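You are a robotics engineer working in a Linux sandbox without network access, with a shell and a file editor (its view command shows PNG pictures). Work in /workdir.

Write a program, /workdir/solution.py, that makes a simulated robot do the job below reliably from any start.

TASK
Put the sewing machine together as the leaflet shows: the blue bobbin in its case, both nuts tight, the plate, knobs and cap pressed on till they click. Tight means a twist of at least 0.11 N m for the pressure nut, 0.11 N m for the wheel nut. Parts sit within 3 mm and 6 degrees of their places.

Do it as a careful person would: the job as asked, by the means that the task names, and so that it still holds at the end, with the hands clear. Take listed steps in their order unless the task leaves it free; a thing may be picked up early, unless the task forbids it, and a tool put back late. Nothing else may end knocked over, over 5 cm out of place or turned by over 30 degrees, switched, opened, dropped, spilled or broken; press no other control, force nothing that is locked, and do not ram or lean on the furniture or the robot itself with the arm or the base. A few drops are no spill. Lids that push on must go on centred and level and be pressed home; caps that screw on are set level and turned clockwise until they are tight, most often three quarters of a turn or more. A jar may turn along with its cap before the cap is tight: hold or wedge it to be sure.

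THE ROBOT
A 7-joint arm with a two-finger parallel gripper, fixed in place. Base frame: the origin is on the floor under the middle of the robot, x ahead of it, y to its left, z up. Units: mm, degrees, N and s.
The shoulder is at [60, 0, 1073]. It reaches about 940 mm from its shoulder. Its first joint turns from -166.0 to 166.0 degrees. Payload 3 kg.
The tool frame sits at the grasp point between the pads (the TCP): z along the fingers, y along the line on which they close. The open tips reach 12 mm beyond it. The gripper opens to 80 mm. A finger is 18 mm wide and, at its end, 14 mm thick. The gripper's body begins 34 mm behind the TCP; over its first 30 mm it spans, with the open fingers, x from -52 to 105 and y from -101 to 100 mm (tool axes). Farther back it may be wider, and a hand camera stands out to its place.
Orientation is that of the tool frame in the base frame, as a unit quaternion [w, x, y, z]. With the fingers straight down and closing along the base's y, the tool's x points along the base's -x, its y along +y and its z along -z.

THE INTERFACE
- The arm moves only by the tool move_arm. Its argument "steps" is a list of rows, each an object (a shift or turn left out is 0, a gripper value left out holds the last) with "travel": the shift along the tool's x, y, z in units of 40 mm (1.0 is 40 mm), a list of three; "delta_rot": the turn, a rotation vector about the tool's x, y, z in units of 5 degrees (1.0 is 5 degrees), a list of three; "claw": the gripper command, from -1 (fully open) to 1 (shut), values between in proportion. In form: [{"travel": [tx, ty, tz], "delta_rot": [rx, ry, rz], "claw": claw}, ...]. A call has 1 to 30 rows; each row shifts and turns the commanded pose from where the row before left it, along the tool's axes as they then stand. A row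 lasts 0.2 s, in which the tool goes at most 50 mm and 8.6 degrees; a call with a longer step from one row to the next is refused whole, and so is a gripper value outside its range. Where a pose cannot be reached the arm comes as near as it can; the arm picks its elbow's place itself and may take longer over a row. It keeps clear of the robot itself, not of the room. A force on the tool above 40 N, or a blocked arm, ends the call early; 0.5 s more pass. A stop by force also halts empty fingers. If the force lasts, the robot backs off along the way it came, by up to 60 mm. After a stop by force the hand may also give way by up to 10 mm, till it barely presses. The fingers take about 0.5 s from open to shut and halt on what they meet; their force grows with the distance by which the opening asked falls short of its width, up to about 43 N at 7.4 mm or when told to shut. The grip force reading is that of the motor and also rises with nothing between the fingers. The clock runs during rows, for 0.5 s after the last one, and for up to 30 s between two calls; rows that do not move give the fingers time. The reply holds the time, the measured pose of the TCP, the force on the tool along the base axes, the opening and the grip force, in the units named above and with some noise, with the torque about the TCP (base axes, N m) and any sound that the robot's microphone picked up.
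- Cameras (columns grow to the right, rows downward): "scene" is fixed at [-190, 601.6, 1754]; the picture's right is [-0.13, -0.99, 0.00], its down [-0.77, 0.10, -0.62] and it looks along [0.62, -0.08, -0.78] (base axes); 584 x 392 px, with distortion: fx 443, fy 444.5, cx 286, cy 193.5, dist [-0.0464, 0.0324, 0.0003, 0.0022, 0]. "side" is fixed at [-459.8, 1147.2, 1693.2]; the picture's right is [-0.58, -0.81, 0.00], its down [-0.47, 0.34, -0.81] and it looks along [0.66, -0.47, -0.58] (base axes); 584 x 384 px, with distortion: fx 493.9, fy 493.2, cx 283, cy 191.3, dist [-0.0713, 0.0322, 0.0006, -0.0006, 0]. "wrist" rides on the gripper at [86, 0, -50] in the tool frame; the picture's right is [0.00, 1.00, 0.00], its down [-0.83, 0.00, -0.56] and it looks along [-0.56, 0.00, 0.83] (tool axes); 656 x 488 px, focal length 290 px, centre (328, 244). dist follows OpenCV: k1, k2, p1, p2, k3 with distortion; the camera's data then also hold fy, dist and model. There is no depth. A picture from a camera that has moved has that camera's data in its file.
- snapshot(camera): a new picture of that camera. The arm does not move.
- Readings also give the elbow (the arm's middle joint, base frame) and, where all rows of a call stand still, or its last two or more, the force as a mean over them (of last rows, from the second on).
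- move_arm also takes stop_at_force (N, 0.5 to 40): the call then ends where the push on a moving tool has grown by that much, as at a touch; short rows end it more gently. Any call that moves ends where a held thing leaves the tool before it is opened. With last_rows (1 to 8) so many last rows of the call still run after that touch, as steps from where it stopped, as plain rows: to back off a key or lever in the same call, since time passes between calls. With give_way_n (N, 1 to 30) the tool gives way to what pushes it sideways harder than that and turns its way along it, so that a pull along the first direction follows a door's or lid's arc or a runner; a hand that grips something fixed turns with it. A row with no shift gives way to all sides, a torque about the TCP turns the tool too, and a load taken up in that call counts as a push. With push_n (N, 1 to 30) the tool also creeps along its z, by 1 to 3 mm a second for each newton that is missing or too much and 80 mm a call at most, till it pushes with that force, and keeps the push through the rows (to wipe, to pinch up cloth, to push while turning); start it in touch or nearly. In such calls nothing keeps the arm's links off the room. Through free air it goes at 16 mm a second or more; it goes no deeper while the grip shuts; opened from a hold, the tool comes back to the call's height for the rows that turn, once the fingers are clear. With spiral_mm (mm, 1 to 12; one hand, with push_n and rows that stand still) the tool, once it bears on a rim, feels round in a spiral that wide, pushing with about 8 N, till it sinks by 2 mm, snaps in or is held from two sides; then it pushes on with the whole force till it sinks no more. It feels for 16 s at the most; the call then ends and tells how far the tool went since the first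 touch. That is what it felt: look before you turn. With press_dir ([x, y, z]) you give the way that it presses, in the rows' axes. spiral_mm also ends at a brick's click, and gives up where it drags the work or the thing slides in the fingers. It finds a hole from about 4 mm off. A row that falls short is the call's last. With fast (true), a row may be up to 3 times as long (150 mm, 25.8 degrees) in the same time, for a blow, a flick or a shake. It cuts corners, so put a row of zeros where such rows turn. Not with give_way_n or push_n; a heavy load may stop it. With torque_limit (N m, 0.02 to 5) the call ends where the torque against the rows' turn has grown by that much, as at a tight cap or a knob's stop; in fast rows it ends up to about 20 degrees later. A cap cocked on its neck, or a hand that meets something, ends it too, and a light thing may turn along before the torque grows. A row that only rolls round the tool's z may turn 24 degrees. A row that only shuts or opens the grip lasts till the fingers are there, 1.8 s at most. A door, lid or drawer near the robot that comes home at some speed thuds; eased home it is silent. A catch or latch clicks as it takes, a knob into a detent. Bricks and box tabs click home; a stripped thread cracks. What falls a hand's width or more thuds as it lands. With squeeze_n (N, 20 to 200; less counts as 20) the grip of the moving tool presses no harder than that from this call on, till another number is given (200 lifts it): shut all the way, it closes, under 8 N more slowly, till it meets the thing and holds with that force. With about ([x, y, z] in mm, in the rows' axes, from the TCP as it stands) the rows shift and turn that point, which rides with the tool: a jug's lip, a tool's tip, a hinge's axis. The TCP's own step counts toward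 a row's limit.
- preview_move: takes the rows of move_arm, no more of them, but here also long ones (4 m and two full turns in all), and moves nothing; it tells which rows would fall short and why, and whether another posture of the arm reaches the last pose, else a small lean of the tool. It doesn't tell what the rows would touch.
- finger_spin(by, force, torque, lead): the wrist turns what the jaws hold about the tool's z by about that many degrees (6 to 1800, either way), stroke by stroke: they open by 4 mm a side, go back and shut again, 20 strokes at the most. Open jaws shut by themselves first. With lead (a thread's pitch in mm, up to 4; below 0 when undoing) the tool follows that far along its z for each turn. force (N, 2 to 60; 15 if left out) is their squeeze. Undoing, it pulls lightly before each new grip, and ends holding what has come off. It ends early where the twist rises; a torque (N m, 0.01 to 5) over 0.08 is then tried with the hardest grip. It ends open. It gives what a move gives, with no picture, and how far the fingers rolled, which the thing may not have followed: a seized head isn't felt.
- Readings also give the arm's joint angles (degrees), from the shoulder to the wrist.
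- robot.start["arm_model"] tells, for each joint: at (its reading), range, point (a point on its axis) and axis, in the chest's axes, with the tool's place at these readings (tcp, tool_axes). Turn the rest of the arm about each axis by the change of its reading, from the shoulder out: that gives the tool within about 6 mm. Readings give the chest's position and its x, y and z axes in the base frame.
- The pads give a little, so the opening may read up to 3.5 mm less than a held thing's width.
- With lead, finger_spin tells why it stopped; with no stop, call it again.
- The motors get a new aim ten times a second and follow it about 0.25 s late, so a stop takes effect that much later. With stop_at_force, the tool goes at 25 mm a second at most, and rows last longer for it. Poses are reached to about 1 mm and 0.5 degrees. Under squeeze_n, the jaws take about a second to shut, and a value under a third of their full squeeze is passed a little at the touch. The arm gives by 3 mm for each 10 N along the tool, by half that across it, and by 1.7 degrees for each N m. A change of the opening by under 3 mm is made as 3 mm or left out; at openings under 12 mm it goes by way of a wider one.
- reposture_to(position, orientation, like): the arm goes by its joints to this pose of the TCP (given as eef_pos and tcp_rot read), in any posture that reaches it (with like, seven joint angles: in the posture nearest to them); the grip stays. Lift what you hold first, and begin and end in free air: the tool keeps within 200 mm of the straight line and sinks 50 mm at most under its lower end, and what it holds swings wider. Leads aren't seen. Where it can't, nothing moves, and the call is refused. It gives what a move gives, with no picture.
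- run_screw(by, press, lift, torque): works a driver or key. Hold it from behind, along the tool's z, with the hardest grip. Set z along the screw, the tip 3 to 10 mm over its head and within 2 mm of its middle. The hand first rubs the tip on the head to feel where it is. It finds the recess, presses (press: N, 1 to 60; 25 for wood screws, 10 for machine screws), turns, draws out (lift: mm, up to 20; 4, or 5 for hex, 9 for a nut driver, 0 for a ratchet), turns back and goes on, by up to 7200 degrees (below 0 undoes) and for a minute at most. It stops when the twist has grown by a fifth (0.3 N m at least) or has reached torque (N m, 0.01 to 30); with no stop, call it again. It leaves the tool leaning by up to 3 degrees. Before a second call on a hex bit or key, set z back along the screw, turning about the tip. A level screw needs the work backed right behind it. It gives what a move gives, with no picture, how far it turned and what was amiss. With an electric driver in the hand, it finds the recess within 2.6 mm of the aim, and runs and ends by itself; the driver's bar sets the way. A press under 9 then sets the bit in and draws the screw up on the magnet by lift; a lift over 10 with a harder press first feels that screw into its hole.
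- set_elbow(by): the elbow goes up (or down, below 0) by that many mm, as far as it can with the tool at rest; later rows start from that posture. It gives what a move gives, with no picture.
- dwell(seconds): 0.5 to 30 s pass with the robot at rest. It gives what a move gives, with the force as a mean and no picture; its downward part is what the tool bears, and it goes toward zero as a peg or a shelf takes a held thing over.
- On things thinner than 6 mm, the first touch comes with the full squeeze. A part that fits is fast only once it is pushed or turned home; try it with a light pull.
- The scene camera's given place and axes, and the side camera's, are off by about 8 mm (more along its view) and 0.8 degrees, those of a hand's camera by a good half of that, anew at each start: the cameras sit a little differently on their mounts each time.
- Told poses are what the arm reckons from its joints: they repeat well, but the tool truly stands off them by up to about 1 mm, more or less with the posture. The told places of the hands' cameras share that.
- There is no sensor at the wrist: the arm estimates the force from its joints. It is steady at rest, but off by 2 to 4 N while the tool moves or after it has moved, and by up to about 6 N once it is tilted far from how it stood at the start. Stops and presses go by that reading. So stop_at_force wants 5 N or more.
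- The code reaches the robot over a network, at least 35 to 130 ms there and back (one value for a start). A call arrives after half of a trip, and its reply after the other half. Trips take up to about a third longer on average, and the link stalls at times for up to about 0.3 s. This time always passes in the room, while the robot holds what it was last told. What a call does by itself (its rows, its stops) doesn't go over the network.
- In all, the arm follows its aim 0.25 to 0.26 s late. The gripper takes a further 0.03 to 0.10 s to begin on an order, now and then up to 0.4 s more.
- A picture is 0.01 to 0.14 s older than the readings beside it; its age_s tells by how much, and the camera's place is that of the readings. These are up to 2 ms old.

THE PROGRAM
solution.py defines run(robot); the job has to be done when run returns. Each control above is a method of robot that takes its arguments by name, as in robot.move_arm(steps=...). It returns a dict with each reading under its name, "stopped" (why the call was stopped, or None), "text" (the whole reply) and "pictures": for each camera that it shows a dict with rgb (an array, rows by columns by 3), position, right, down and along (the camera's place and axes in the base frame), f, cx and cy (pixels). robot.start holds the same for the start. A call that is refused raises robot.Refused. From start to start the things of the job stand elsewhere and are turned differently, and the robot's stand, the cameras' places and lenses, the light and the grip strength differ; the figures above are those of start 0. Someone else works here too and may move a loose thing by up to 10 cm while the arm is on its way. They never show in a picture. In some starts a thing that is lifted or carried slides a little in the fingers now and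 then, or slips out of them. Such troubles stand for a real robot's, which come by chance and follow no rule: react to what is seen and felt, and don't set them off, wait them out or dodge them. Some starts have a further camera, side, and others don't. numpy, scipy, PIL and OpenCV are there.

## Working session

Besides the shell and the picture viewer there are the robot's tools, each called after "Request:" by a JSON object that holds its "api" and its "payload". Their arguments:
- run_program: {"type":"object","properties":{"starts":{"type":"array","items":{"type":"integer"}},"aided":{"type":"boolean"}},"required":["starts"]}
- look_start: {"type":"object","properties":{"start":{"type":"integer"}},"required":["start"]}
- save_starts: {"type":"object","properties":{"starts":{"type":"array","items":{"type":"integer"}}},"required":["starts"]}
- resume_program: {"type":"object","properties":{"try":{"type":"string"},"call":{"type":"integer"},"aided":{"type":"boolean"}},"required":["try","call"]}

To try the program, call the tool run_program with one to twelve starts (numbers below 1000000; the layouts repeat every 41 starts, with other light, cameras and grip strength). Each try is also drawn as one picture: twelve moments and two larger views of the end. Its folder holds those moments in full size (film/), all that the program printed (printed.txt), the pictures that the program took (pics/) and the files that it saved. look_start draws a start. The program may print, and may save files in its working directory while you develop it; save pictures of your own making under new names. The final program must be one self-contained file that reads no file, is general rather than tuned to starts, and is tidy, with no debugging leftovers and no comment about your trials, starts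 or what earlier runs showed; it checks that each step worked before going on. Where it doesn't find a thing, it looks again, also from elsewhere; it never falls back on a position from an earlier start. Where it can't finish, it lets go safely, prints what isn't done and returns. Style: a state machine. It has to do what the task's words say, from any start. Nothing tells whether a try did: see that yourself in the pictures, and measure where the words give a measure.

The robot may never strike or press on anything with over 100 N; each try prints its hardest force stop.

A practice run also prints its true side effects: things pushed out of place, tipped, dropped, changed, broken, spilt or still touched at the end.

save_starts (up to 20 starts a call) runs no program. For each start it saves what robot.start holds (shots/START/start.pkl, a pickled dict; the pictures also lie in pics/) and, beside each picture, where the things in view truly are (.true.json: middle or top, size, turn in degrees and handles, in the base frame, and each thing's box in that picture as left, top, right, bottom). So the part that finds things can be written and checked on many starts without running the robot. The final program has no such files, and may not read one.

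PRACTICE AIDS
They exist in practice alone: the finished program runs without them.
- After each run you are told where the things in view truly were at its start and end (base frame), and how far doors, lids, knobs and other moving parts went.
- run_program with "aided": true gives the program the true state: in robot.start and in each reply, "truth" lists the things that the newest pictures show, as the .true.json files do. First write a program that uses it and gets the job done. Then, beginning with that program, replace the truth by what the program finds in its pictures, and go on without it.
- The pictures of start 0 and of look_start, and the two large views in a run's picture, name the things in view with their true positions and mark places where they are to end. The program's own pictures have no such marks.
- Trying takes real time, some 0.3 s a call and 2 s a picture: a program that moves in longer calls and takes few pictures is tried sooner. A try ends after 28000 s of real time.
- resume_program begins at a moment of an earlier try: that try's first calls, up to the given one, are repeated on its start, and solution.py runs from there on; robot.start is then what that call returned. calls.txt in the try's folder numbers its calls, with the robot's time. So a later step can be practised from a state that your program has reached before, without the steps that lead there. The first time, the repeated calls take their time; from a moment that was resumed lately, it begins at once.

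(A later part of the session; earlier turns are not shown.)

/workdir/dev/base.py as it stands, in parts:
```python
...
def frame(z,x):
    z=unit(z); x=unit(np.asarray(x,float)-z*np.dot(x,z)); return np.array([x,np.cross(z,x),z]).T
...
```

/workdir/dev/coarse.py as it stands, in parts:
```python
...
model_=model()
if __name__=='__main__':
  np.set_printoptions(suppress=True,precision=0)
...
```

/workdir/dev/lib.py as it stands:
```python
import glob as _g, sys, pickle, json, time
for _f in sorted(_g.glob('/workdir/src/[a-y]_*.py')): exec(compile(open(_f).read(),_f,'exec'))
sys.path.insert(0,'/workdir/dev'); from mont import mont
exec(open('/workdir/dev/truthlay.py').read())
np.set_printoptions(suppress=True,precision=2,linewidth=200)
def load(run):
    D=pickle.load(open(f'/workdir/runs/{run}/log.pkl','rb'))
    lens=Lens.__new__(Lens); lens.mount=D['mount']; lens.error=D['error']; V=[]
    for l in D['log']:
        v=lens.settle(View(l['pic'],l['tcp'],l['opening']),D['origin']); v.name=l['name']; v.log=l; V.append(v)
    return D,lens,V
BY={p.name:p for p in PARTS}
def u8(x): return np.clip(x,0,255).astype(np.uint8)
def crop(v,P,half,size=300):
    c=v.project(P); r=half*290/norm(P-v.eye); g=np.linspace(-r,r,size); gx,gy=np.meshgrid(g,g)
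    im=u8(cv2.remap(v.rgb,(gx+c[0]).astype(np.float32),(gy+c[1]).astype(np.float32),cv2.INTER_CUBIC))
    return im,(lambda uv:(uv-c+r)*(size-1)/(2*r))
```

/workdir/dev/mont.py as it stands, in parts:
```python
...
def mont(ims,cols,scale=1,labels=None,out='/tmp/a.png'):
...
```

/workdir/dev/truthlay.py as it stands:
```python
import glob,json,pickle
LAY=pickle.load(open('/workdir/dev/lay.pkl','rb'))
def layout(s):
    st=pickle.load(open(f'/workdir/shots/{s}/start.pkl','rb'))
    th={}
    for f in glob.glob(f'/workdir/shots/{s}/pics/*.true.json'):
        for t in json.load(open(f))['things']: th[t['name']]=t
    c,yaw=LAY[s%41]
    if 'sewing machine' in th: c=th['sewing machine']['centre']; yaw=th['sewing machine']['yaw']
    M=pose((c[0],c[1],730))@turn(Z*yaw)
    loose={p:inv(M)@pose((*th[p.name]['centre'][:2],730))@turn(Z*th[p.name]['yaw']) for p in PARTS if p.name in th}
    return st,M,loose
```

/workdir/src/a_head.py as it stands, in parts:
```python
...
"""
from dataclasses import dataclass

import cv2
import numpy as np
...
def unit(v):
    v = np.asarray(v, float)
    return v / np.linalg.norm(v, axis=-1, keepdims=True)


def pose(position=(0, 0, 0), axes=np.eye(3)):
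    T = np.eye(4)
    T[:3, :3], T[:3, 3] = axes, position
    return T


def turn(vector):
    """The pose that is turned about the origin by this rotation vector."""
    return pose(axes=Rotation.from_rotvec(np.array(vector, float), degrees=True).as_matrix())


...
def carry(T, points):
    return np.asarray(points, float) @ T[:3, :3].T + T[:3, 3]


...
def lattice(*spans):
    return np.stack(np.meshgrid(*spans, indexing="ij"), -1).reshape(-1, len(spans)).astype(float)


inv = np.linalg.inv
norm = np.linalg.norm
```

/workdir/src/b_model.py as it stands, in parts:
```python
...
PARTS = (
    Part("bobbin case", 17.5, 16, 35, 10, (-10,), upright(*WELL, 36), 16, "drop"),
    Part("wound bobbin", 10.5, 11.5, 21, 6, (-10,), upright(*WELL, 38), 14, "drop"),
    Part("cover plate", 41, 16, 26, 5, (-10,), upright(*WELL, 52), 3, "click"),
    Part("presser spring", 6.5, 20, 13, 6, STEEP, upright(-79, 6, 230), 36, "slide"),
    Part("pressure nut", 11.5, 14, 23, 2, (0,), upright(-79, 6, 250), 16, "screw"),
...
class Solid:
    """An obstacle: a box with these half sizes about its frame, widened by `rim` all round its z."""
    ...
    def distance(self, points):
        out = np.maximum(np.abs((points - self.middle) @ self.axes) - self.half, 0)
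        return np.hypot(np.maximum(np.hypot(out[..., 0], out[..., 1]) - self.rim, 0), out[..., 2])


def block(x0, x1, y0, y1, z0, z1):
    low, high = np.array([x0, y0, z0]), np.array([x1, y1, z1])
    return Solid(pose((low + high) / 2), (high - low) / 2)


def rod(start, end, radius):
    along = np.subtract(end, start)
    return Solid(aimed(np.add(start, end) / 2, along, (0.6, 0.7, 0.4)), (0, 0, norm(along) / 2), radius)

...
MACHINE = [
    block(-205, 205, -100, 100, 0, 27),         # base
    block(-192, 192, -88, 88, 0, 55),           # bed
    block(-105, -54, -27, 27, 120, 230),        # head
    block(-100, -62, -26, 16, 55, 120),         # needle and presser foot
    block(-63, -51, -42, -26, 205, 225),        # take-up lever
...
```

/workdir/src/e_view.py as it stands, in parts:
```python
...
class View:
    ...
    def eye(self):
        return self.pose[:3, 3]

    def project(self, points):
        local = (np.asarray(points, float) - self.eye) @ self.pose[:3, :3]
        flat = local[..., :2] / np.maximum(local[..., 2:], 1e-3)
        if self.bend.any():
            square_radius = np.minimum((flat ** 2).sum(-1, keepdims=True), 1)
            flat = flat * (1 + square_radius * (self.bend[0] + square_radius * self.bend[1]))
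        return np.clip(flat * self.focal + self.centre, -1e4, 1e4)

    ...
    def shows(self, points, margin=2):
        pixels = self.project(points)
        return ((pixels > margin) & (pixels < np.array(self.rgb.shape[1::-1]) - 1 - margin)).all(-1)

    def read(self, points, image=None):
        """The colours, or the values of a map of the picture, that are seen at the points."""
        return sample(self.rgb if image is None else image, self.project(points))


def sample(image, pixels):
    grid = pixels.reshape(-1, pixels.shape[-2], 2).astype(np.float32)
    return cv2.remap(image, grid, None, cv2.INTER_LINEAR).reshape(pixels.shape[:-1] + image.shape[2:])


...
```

View /tmp/a.png

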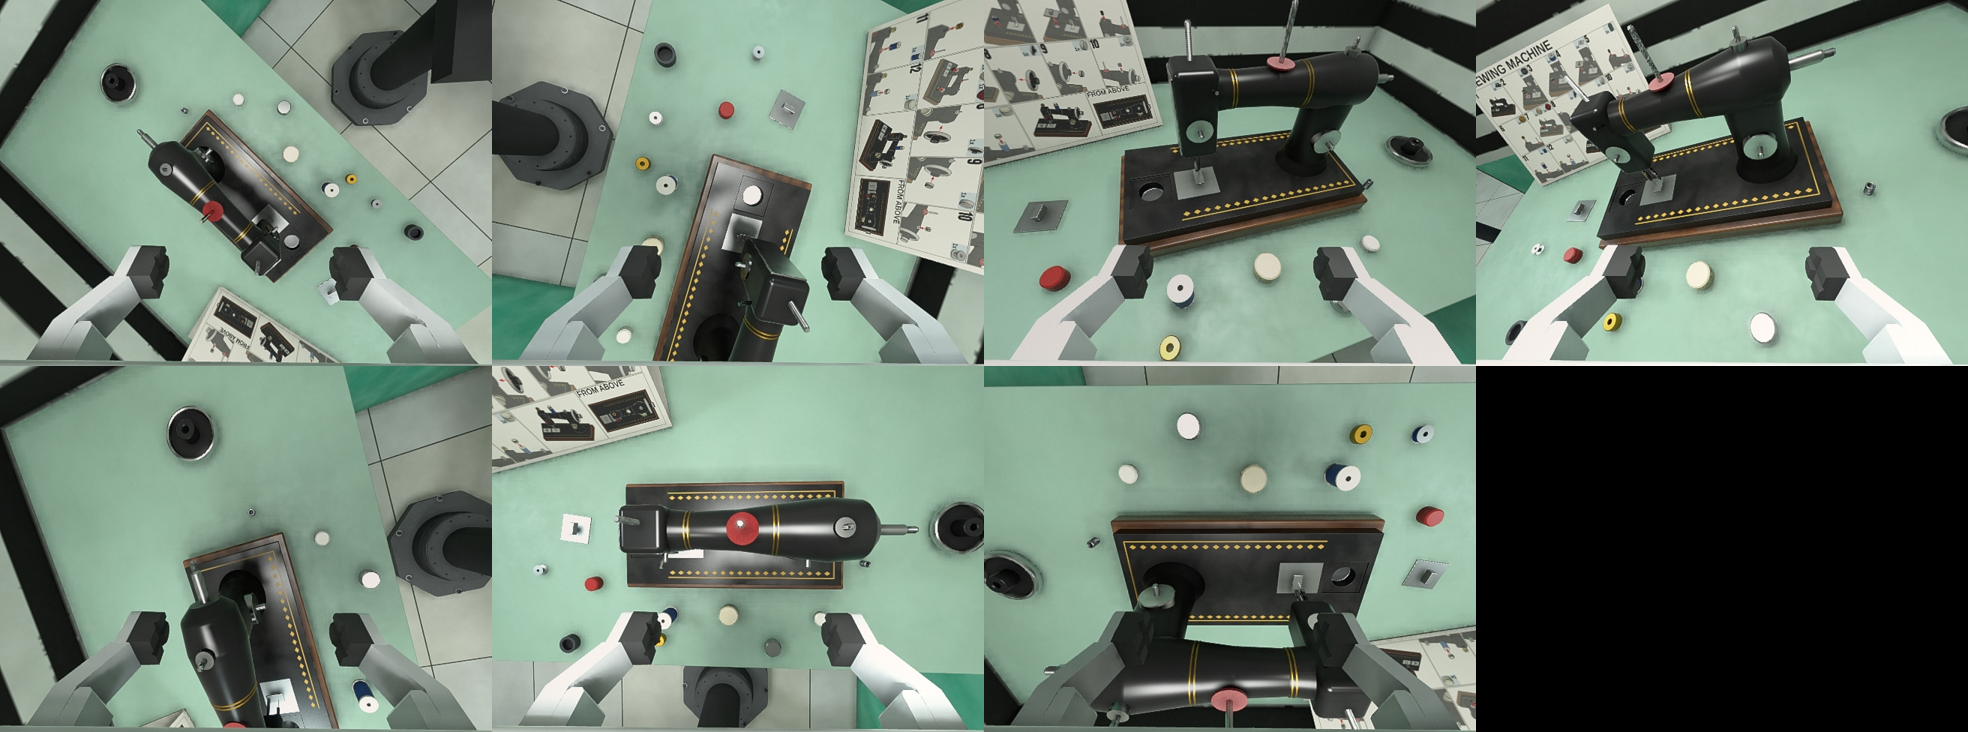

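View /tmp/b.png

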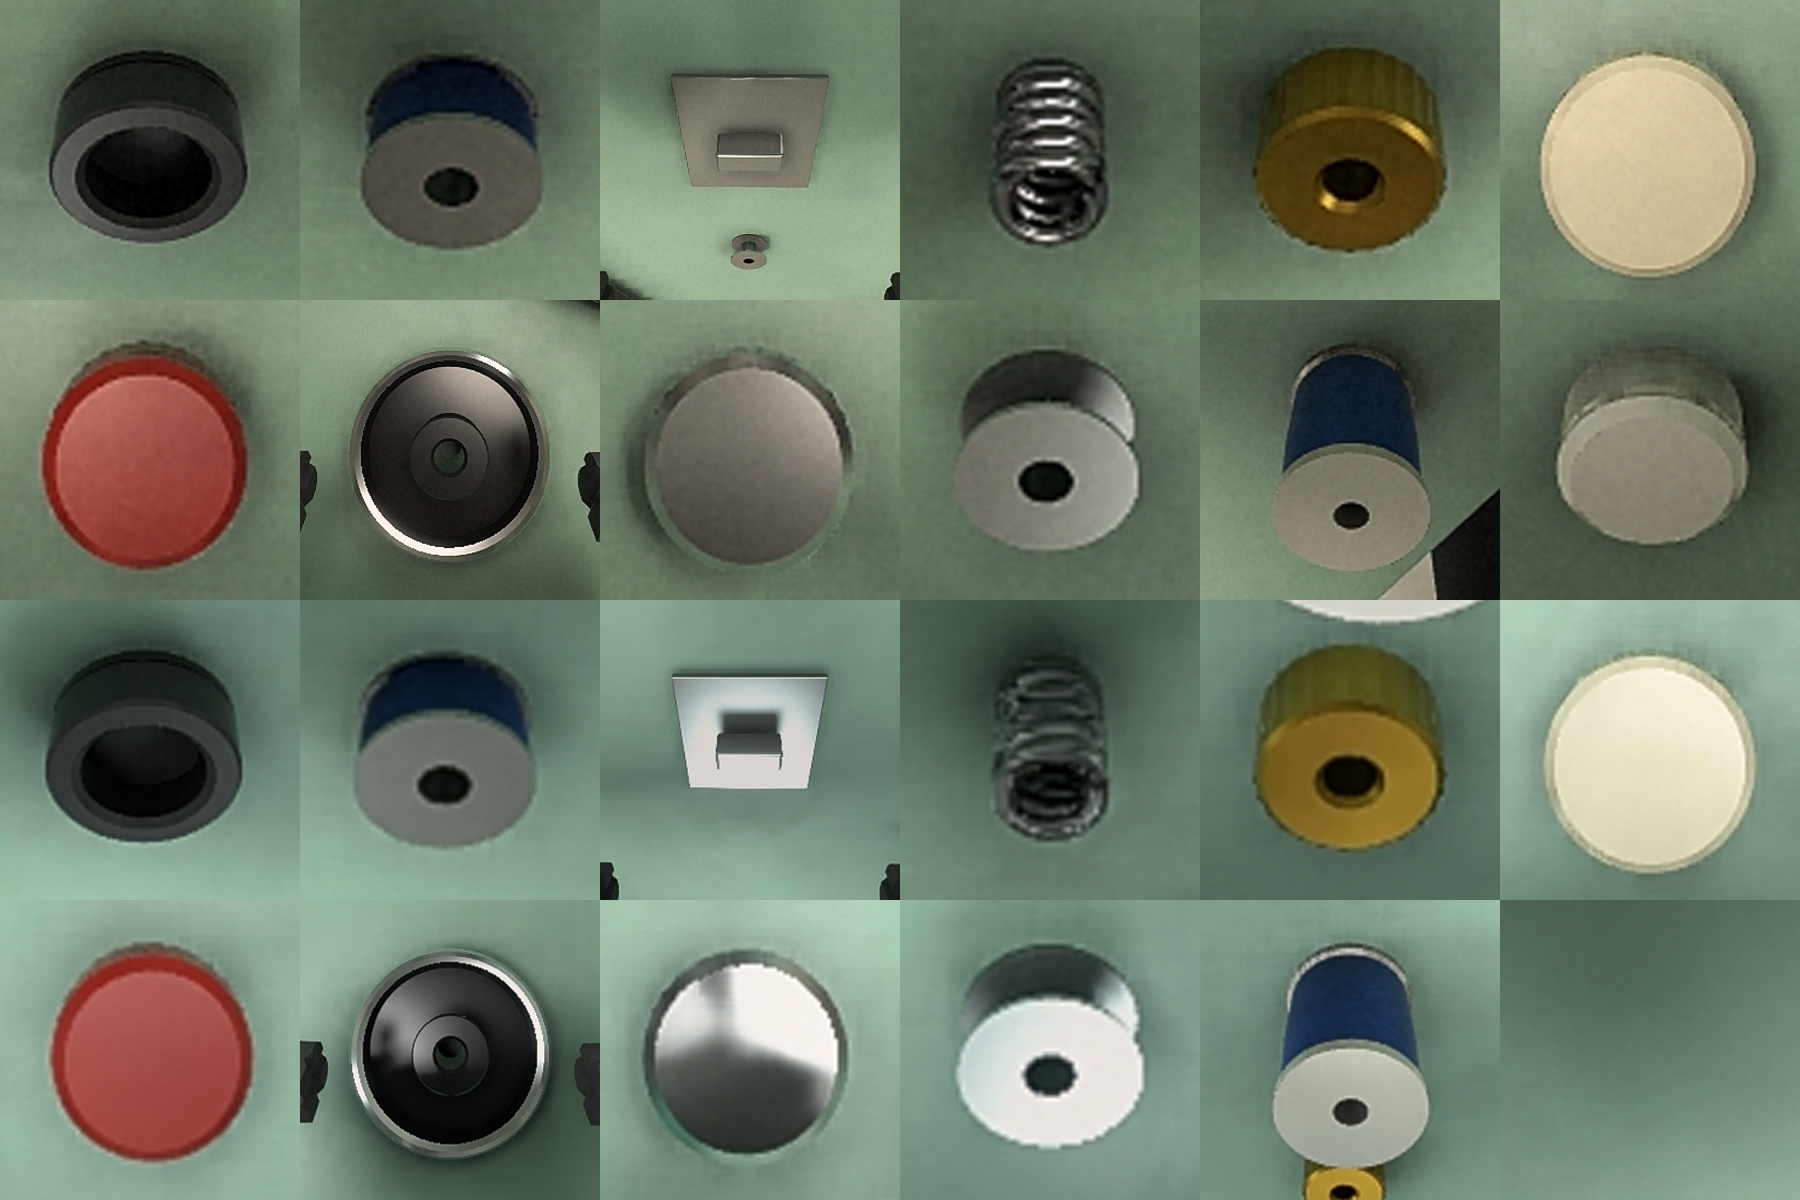

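```bash
cd /workdir && python - <<'EOF'
s=open('src/b_model.py').read()
s=s.replace('''out[..., 2])

''','''out[..., 2])

    def hides(self, eye, points):
        """Whether its box stands between the eye and each of the points."""
        start, rays = (eye - self.middle) @ self.axes, (points - eye) @ self.axes + 1e-9
        half = self.half + (self.rim, self.rim, 0)
        one, other = (-half - start) / rays, (half - start) / rays
        enter, leave = np.minimum(one, other).max(-1), np.maximum(one, other).min(-1)
        return (enter < leave) & (enter < 1) & (leave > 0)

''',1)
open('src/b_model.py','w').write(s)
s=open('src/e_view.py').read()
s=s.replace('''    def read(self, points''','''    def sees(self, points, solids=()):
        """Whether the points are in the picture, and hidden neither by the fingers nor by the solids."""
        seen = self.shows(points)
        for solid in (*solids, *finger_solids(self.tool, self.opening)):
            seen &= ~solid.hides(self.eye, points)
        return seen

    @cached_property
    def slopes(self):
        """The colour gradients' products xx, xy and yy at each pixel."""
        soft = cv2.GaussianBlur(np.sqrt(self.rgb + 8) * 22, (0, 0), 0.6)
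        dx, dy = (cv2.Scharr(soft, cv2.CV_32F, *order, scale=1 / 32) for order in ((1, 0), (0, 1)))
        return np.dstack([(dx * dx).sum(2), (dx * dy).sum(2), (dy * dy).sum(2)])

    def read(self, points''',1)
s=s.replace('''def sample(''','''def finger_solids(tool, opening):
    spans = ((9.5, 7.5, 2, 11), (11, 13, -15, 8), (12, 22, -31, 10))
    return [Solid(tool @ pose((0, side * (opening / 2 + thick - 0.5), z)), (wide, thick, long))
            for side in (-1, 1) for wide, thick, z, long in spans]


def sample(''',1)
open('src/e_view.py','w').write(s)
s=open('src/a_head.py').read()
s=s.replace('from dataclasses import dataclass\n','from dataclasses import dataclass\nfrom functools import cached_property\n')
open('src/a_head.py','w').write(s)
EOF
cat > src/g_outline.py <<'EOF'

# ---------------------------------------------------------------- fitting a part's outline

# Circles as radius, height and the side from which they are seen; then the flank's radius and heights.
RINGS = {
    "bobbin case": ([(17.4, 15.6, "all"), (13, 16, "all"), (17.4, 1.5, "near")], (17.5, 2, 15)),
    "wound bobbin": ([(10.5, 11.4, "all"), (3.2, 11.5, "all"), (9.8, 0.8, "near")], (9.8, 1, 8)),
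    "presser spring": ([(6.4, 19.2, "far"), (6.4, 0.8, "near")], (6.4, 1, 19)),
    "pressure nut": ([(11.4, 13.1, "far"), (10.6, 14, "near"), (4.1, 14, "all"), (11.4, 1, "near")], (11.4, 1, 13)),
    "stitch knob": ([(18.8, 20.2, "all"), (17.2, 22, "all")], (18.8, 1, 20)),
    "tension knob": ([(13.8, 18.2, "all"), (12.2, 20, "all")], (13.8, 1, 18)),
    "hand wheel": ([(52, 9, "all"), (46, 12, "all"), (16, 35.5, "all"), (7, 36, "all")], (16, 14, 35)),
    "wheel nut": ([(15.8, 15.2, "all"), (14, 17, "all")], (15.8, 1, 15)),
    "empty bobbin": ([(10.5, 11.4, "all"), (3.2, 11.5, "all"), (10.5, 0.3, "near")], None),
    "thread reel": ([(15.5, 43.8, "all"), (3.4, 44, "all"), (14.4, 2, "near")], (14.4, 3, 38)),
    "reel cap": ([(12.9, 13.2, "all"), (11.2, 15, "all"), (12.9, 0.5, "near")], (12.9, 1, 13)),
}


def outline(part, eye):
    """Points on the edges that an eye sees of a part, and the edges' directions, all in the part's frame."""
    if part.name == "cover plate":
        t = np.linspace(-0.85, 0.85, 14)
        runs = [(lattice(30 * t, (-28, 28), (2.5,)), X), (lattice((-30, 30), 28 * t, (2.5,)), Y),
                (lattice((-4.5, 4.5), 13 * t[::2], (16,)), Y), (lattice(4.5 * t[::4], (-13, 13), (16,)), X)]
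    else:
        rings, flank = RINGS[part.name]
        runs = []
        for radius, z, side in rings:
            angle = np.linspace(0, 2 * np.pi, int(20 + 2.5 * radius), endpoint=False)
            out = np.column_stack([np.cos(angle), np.sin(angle), 0 * angle])
            facing = out @ eye - radius
            out = out[{"all": np.full(len(out), True), "near": facing > 10, "far": facing < 20}[side]]
            runs.append((out * radius + Z * z, np.cross(Z, out)))
        away = norm(eye[:2])
        if flank and away > 2.5 * flank[0]:
            for side in (-1, 1):
                out = carry(turn(Z * side * np.degrees(np.arccos(flank[0] / away))), eye * (1, 1, 0)) / away
                runs.append((out * flank[0] + lattice((0,), (0,), np.arange(flank[1], flank[2], 2.0)), Z))
    return np.vstack([points for points, _ in runs]), np.vstack([points * 0 + along for points, along in runs])


def edge_scores(view, points, directions, frames):
    """For each frame, how well edges in the picture run along the outline, from 0 to 1."""
    axes, places = frames[:, :3, :3].transpose(0, 2, 1), frames[:, None, :3, 3]
    pixels = view.project(points @ axes + places)
    tx, ty = np.moveaxis(unit(view.project((points + directions * 0.2) @ axes + places) - pixels + 1e-9), -1, 0)
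    xx, xy, yy = np.moveaxis(sample(view.slopes, pixels), -1, 0)
    along = tx * tx * xx + 2 * tx * ty * xy + ty * ty * yy
    across = np.sqrt(np.maximum(xx + yy - 3 * along, 0))
    return (across / (across + 14)).mean(1)


def fit_outline(views, part, T, freedom, solids=(), step=1.0):
    """The pose near T at which a part's outline fits the views best, and how well.

    `freedom` tells how far to search along and about the part's x, y and z.
    """
    freedom = np.array(freedom, float)
    steps = np.where(freedom > 0, step * np.repeat((1, 50 / max(part.radius, 14)), 3), 0)
    spans = [np.arange(-(far // by), far // by + 1) * by if by else (0.0,) for far, by in zip(freedom, steps)]
    best, score = np.zeros(6), 0.0
    for _ in range(4):
        changes = best + lattice(*spans)
        frames = np.tile(np.eye(4), (len(changes), 1, 1))
        frames[:, :3, 3] = changes[:, :3]
        frames[:, :3, :3] = Rotation.from_rotvec(changes[:, 3:], degrees=True).as_matrix()
        frames, middle = T @ frames, T @ pose(best[:3]) @ turn(best[3:])
        scores, weight = np.zeros(len(frames)), 1e-9
        for view in views:
            points, directions = outline(part, carry(inv(middle), view.eye))
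            seen = view.sees(carry(middle, points), solids)
            if seen.sum() >= 12:
                chunks = np.array_split(frames, len(frames) // 2000 + 1)
                scores += seen.sum() * np.concatenate([edge_scores(view, points[seen], directions[seen], c) for c in chunks])
                weight += seen.sum()
        if not scores.any():
            return T, 0.0
        best, score = changes[scores.argmax()], scores.max() / weight
        steps = steps / 2.5
        spans = [np.arange(-2, 3) * by if by else (0.0,) for by in steps]
    return T @ pose(best[:3]) @ turn(best[3:]), score

EOF
cat >> dev/lib.py <<'EOF'
def show(v,p,T,solids=(),size=300,zoom=1.4):
    im,f=crop(v,carry(T,Z*p.height/2),max(p.radius,p.height/2)*zoom+3,size)
    pts,_=outline(p,carry(inv(T),v.eye)); W=carry(T,pts); W=W[v.sees(W,solids)]
    for u in f(v.project(W)): cv2.circle(im,(int(round(u[0])),int(round(u[1]))),1,(255,0,255),-1)
    return im
EOF
python - <<'EOF'
exec(open('/workdir/dev/lib.py').read())
ims=[];lab=[]
for r in ('010_start24','010_start10'):
    D,lens,V=load(r)
    for v in V[7:]:
        p=BY[v.name]; t=time.time(); T0=D['loose'][v.name]; T,sc=fit_outline([v],p,T0,(10,10,0,0,0,10*(p.radius==41)))
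        T2,sc2=fit_outline(V[:7],p,T0,(4,4,0,0,0,4*(p.radius==41)),MACHINE)
        print(p.name,(T-T0)[:2,3],round(sc,2),'survey',(T2-T0)[:2,3],round(sc2,2),'%.2fs'%(time.time()-t)); ims.append(show(v,p,T)); lab.append('%.2f'%sc)
mont(ims,6,labels=lab)
EOF
```

```text
bobbin case [-0.08  0.23] 0.7 survey [-0.2   0.35] 0.76 0.17s
wound bobbin [-0.3   0.18] 0.7 survey [-0.44  0.33] 0.77 0.08s
cover plate [-0.4   0.08] 0.52 survey [-1.11 -1.11] 0.6 0.15s
presser spring [0. 0.] 0.63 survey [-0.04  0.05] 0.63 0.07s
pressure nut [-0.09 -0.03] 0.61 survey [-0.48  0.24] 0.78 0.07s
stitch knob [ 0.38 -0.58] 0.62 survey [-1.02 -0.83] 0.68 0.07s
tension knob [0.14 0.69] 0.74 survey [0.08 0.14] 0.73 0.06s
hand wheel [-0.68  0.91] 0.4 survey [-1.16 -0.08] 0.55 0.13s
wheel nut [0.49 0.3 ] 0.49 survey [0.62 0.34] 0.47 0.06s
empty bobbin [0.14 0.39] 0.74 survey [-0.59  0.32] 0.65 0.06s
thread reel [ 0.08 -0.5 ] 0.62 survey [0.14 0.22] 0.78 0.07s
reel cap [0.21 0.28] 0.59 survey [-0.91  0.16] 0.65 0.07s
bobbin case [0.8  0.75] 0.66 survey [0.59 0.7 ] 0.73 0.12s
wound bobbin [0.55 0.29] 0.7 survey [0.06 0.17] 0.71 0.07s
cover plate [0.47 0.4 ] 0.7 survey [1.09 0.06] 0.52 0.19s
presser spring [ 0.84 -0.38] 0.51 survey [ 0.55 -0.63] 0.65 0.07s
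pressure nut [0.11 0.42] 0.69 survey [0.3  0.05] 0.78 0.06s
stitch knob [ 0.3  -0.64] 0.64 survey [ 0.27 -0.7 ] 0.69 0.07s
tension knob [ 0.54 -0.25] 0.74 survey [ 0.63 -0.35] 0.72 0.06s
hand wheel [-0.22  1.48] 0.48 survey [-0.39 -1.25] 0.5 0.13s
wheel nut [ 0.12 -0.69] 0.69 survey [-0.13 -0.89] 0.64 0.06s
empty bobbin [ 0.58 -0.18] 0.78 survey [ 0.99 -0.14] 0.64 0.05s
thread reel [-0.04  0.09] 0.74 survey [0.21 0.52] 0.74 0.07s
reel cap [-10.37  -4.97] 0.04 survey [-0.74 -0.44] 0.64 0.07s
```

View /tmp/a.png

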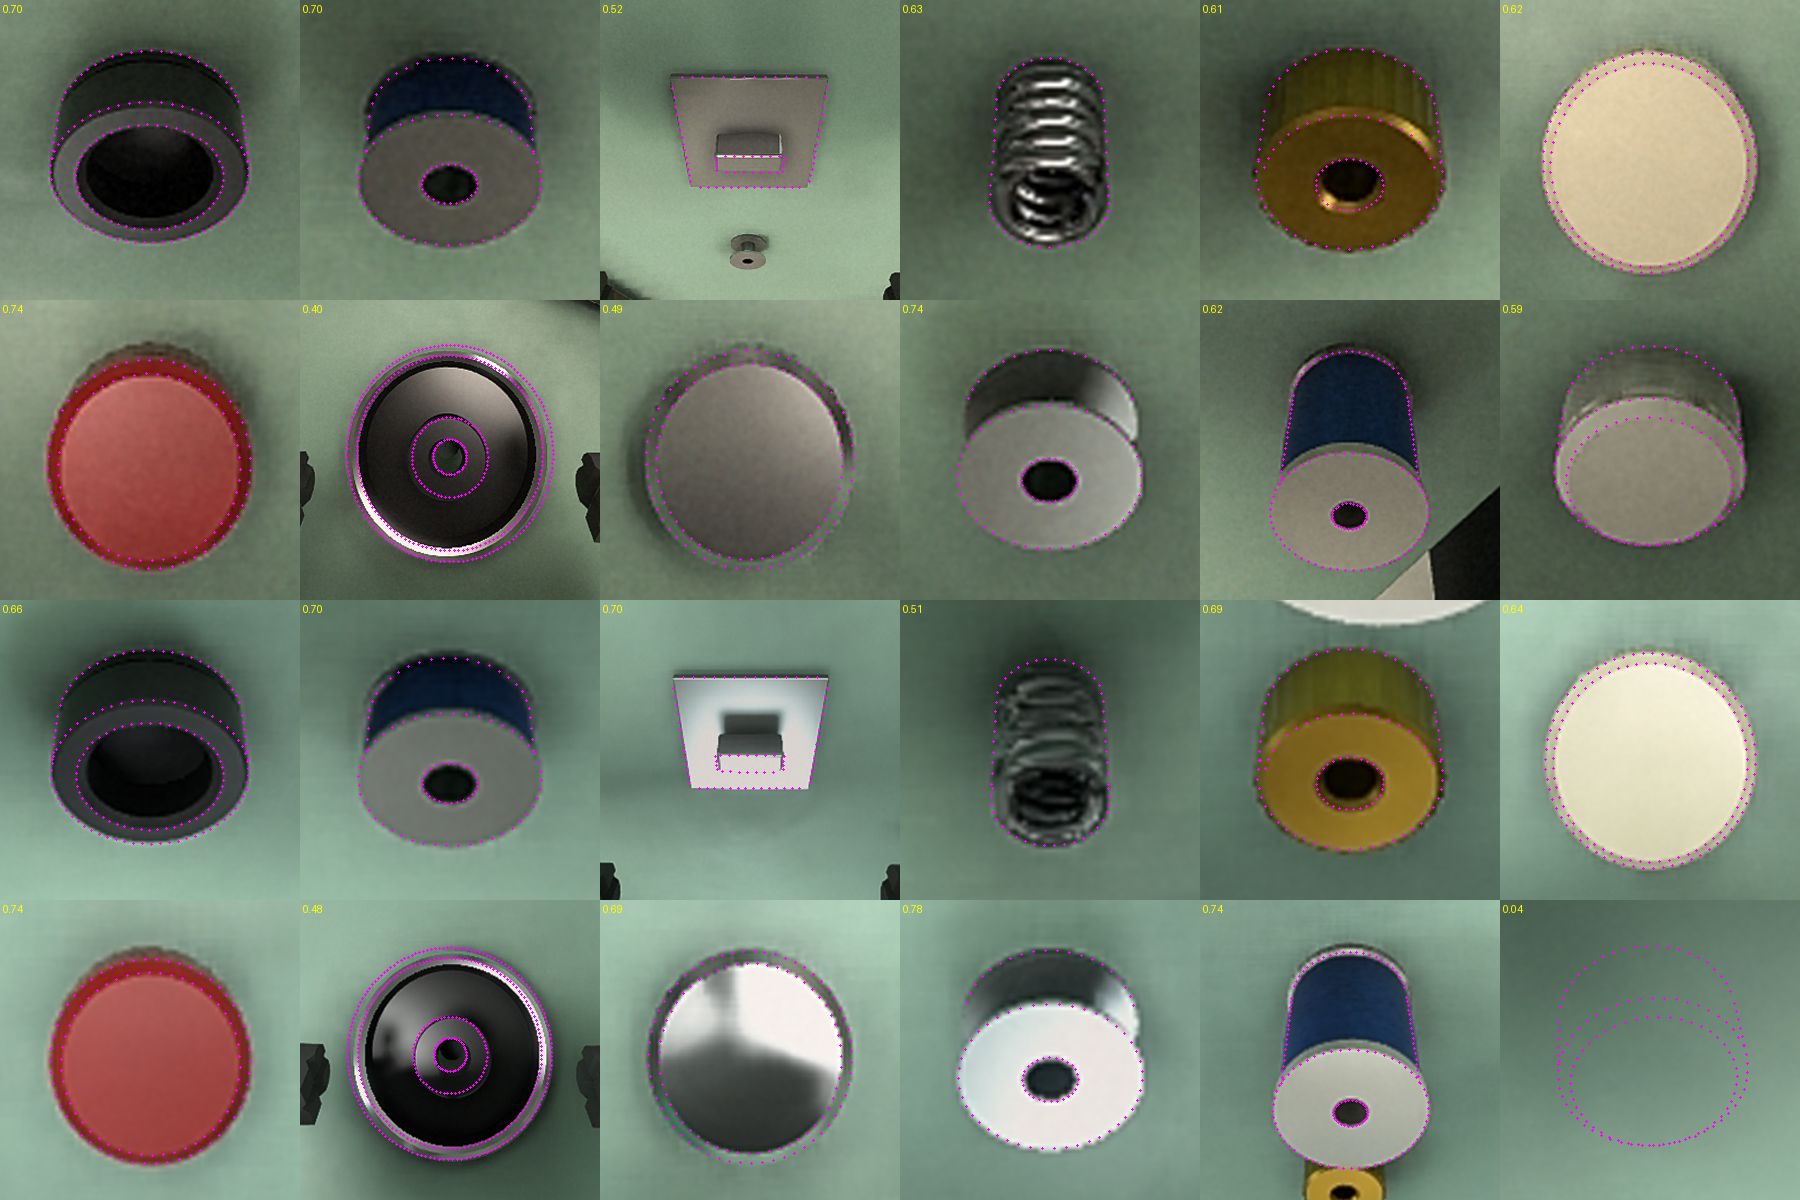

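```bash
cd /workdir && cat > dev/prof.py <<'EOF'
exec(open('/workdir/dev/lib.py').read())
def profile(p,sets,scale=10):
    rs=np.arange(1,p.radius+3,.1*(1+(p.radius>30))); zs=np.arange(-2,p.height+4,.1*(1+(p.height>30))); acc=np.zeros((2,len(zs),len(rs))); n=np.zeros(2)+1e-9
    for v,T in sets:
        eye=carry(inv(T),v.eye); w=(150/norm(eye))**2
        for a in np.linspace(0,2*np.pi,36,endpoint=False):
            o=np.array([np.cos(a),np.sin(a),0]); P=o*rs[None,:,None]+Z*zs[:,None,None]; W=carry(T,P)
            if not v.sees(W[::len(zs)-1,::len(rs)-1].reshape(-1,3),getattr(v,'solids',MACHINE)).all(): continue
            px=v.project(W); t=unit(v.project(carry(T,P+np.cross(Z,o)*.2))-px); tx,ty=t[...,0],t[...,1]
            xx,xy,yy=np.moveaxis(sample(v.slopes,px),-1,0); al=tx*tx*xx+2*tx*ty*xy+ty*ty*yy; ac=np.sqrt(np.maximum(xx+yy-3*al,0))
            k=int(o@eye>p.radius); acc[k]+=w*ac/(ac+25); n[k]+=w
    acc/=n[:,None,None]; im=u8(np.dstack([acc[1],acc[0],acc[0]])**1.5*600)[::-1]
    f=min(440/im.shape[1],440/im.shape[0]); im=cv2.resize(im,None,fx=f,fy=f); dr=rs[1]-rs[0]; dz=zs[1]-zs[0]; st=2 if p.radius<30 and p.height<30 else 4
    for r in range(2,int(rs[-1]),st):
        x=int((r-rs[0])/dr*f); im[::6,x]=(255,255,0); cv2.putText(im,str(r),(x+1,im.shape[0]-3),0,.35,(255,255,0))
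    for z in range(0,int(zs[-1]),st):
        y=int((zs[-1]-z)/dz*f); im[y,::6]=(255,255,0); cv2.putText(im,str(z),(1,y-1),0,.35,(255,255,0))
    return im
if __name__=='__main__':
    R=[load(r) for r in ('010_start24','010_start10')]; ims=[];lab=[]
    for p in PARTS:
        if p.radius==41: continue
        sets=[]
        for D,lens,V in R:
            vs=V[:7]+[v for v in V if v.name==p.name and not(p.name=='reel cap' and D is R[1][0])]
            T,sc=fit_outline(vs,p,D['loose'][p.name],(2,2,0,0,0,0),MACHINE); sets+=[(v,T) for v in vs]
        ims.append(profile(p,sets)); lab.append(p.name)
    mont(ims,4,labels=lab)
EOF
python dev/prof.py
```

```text
(no output)
```

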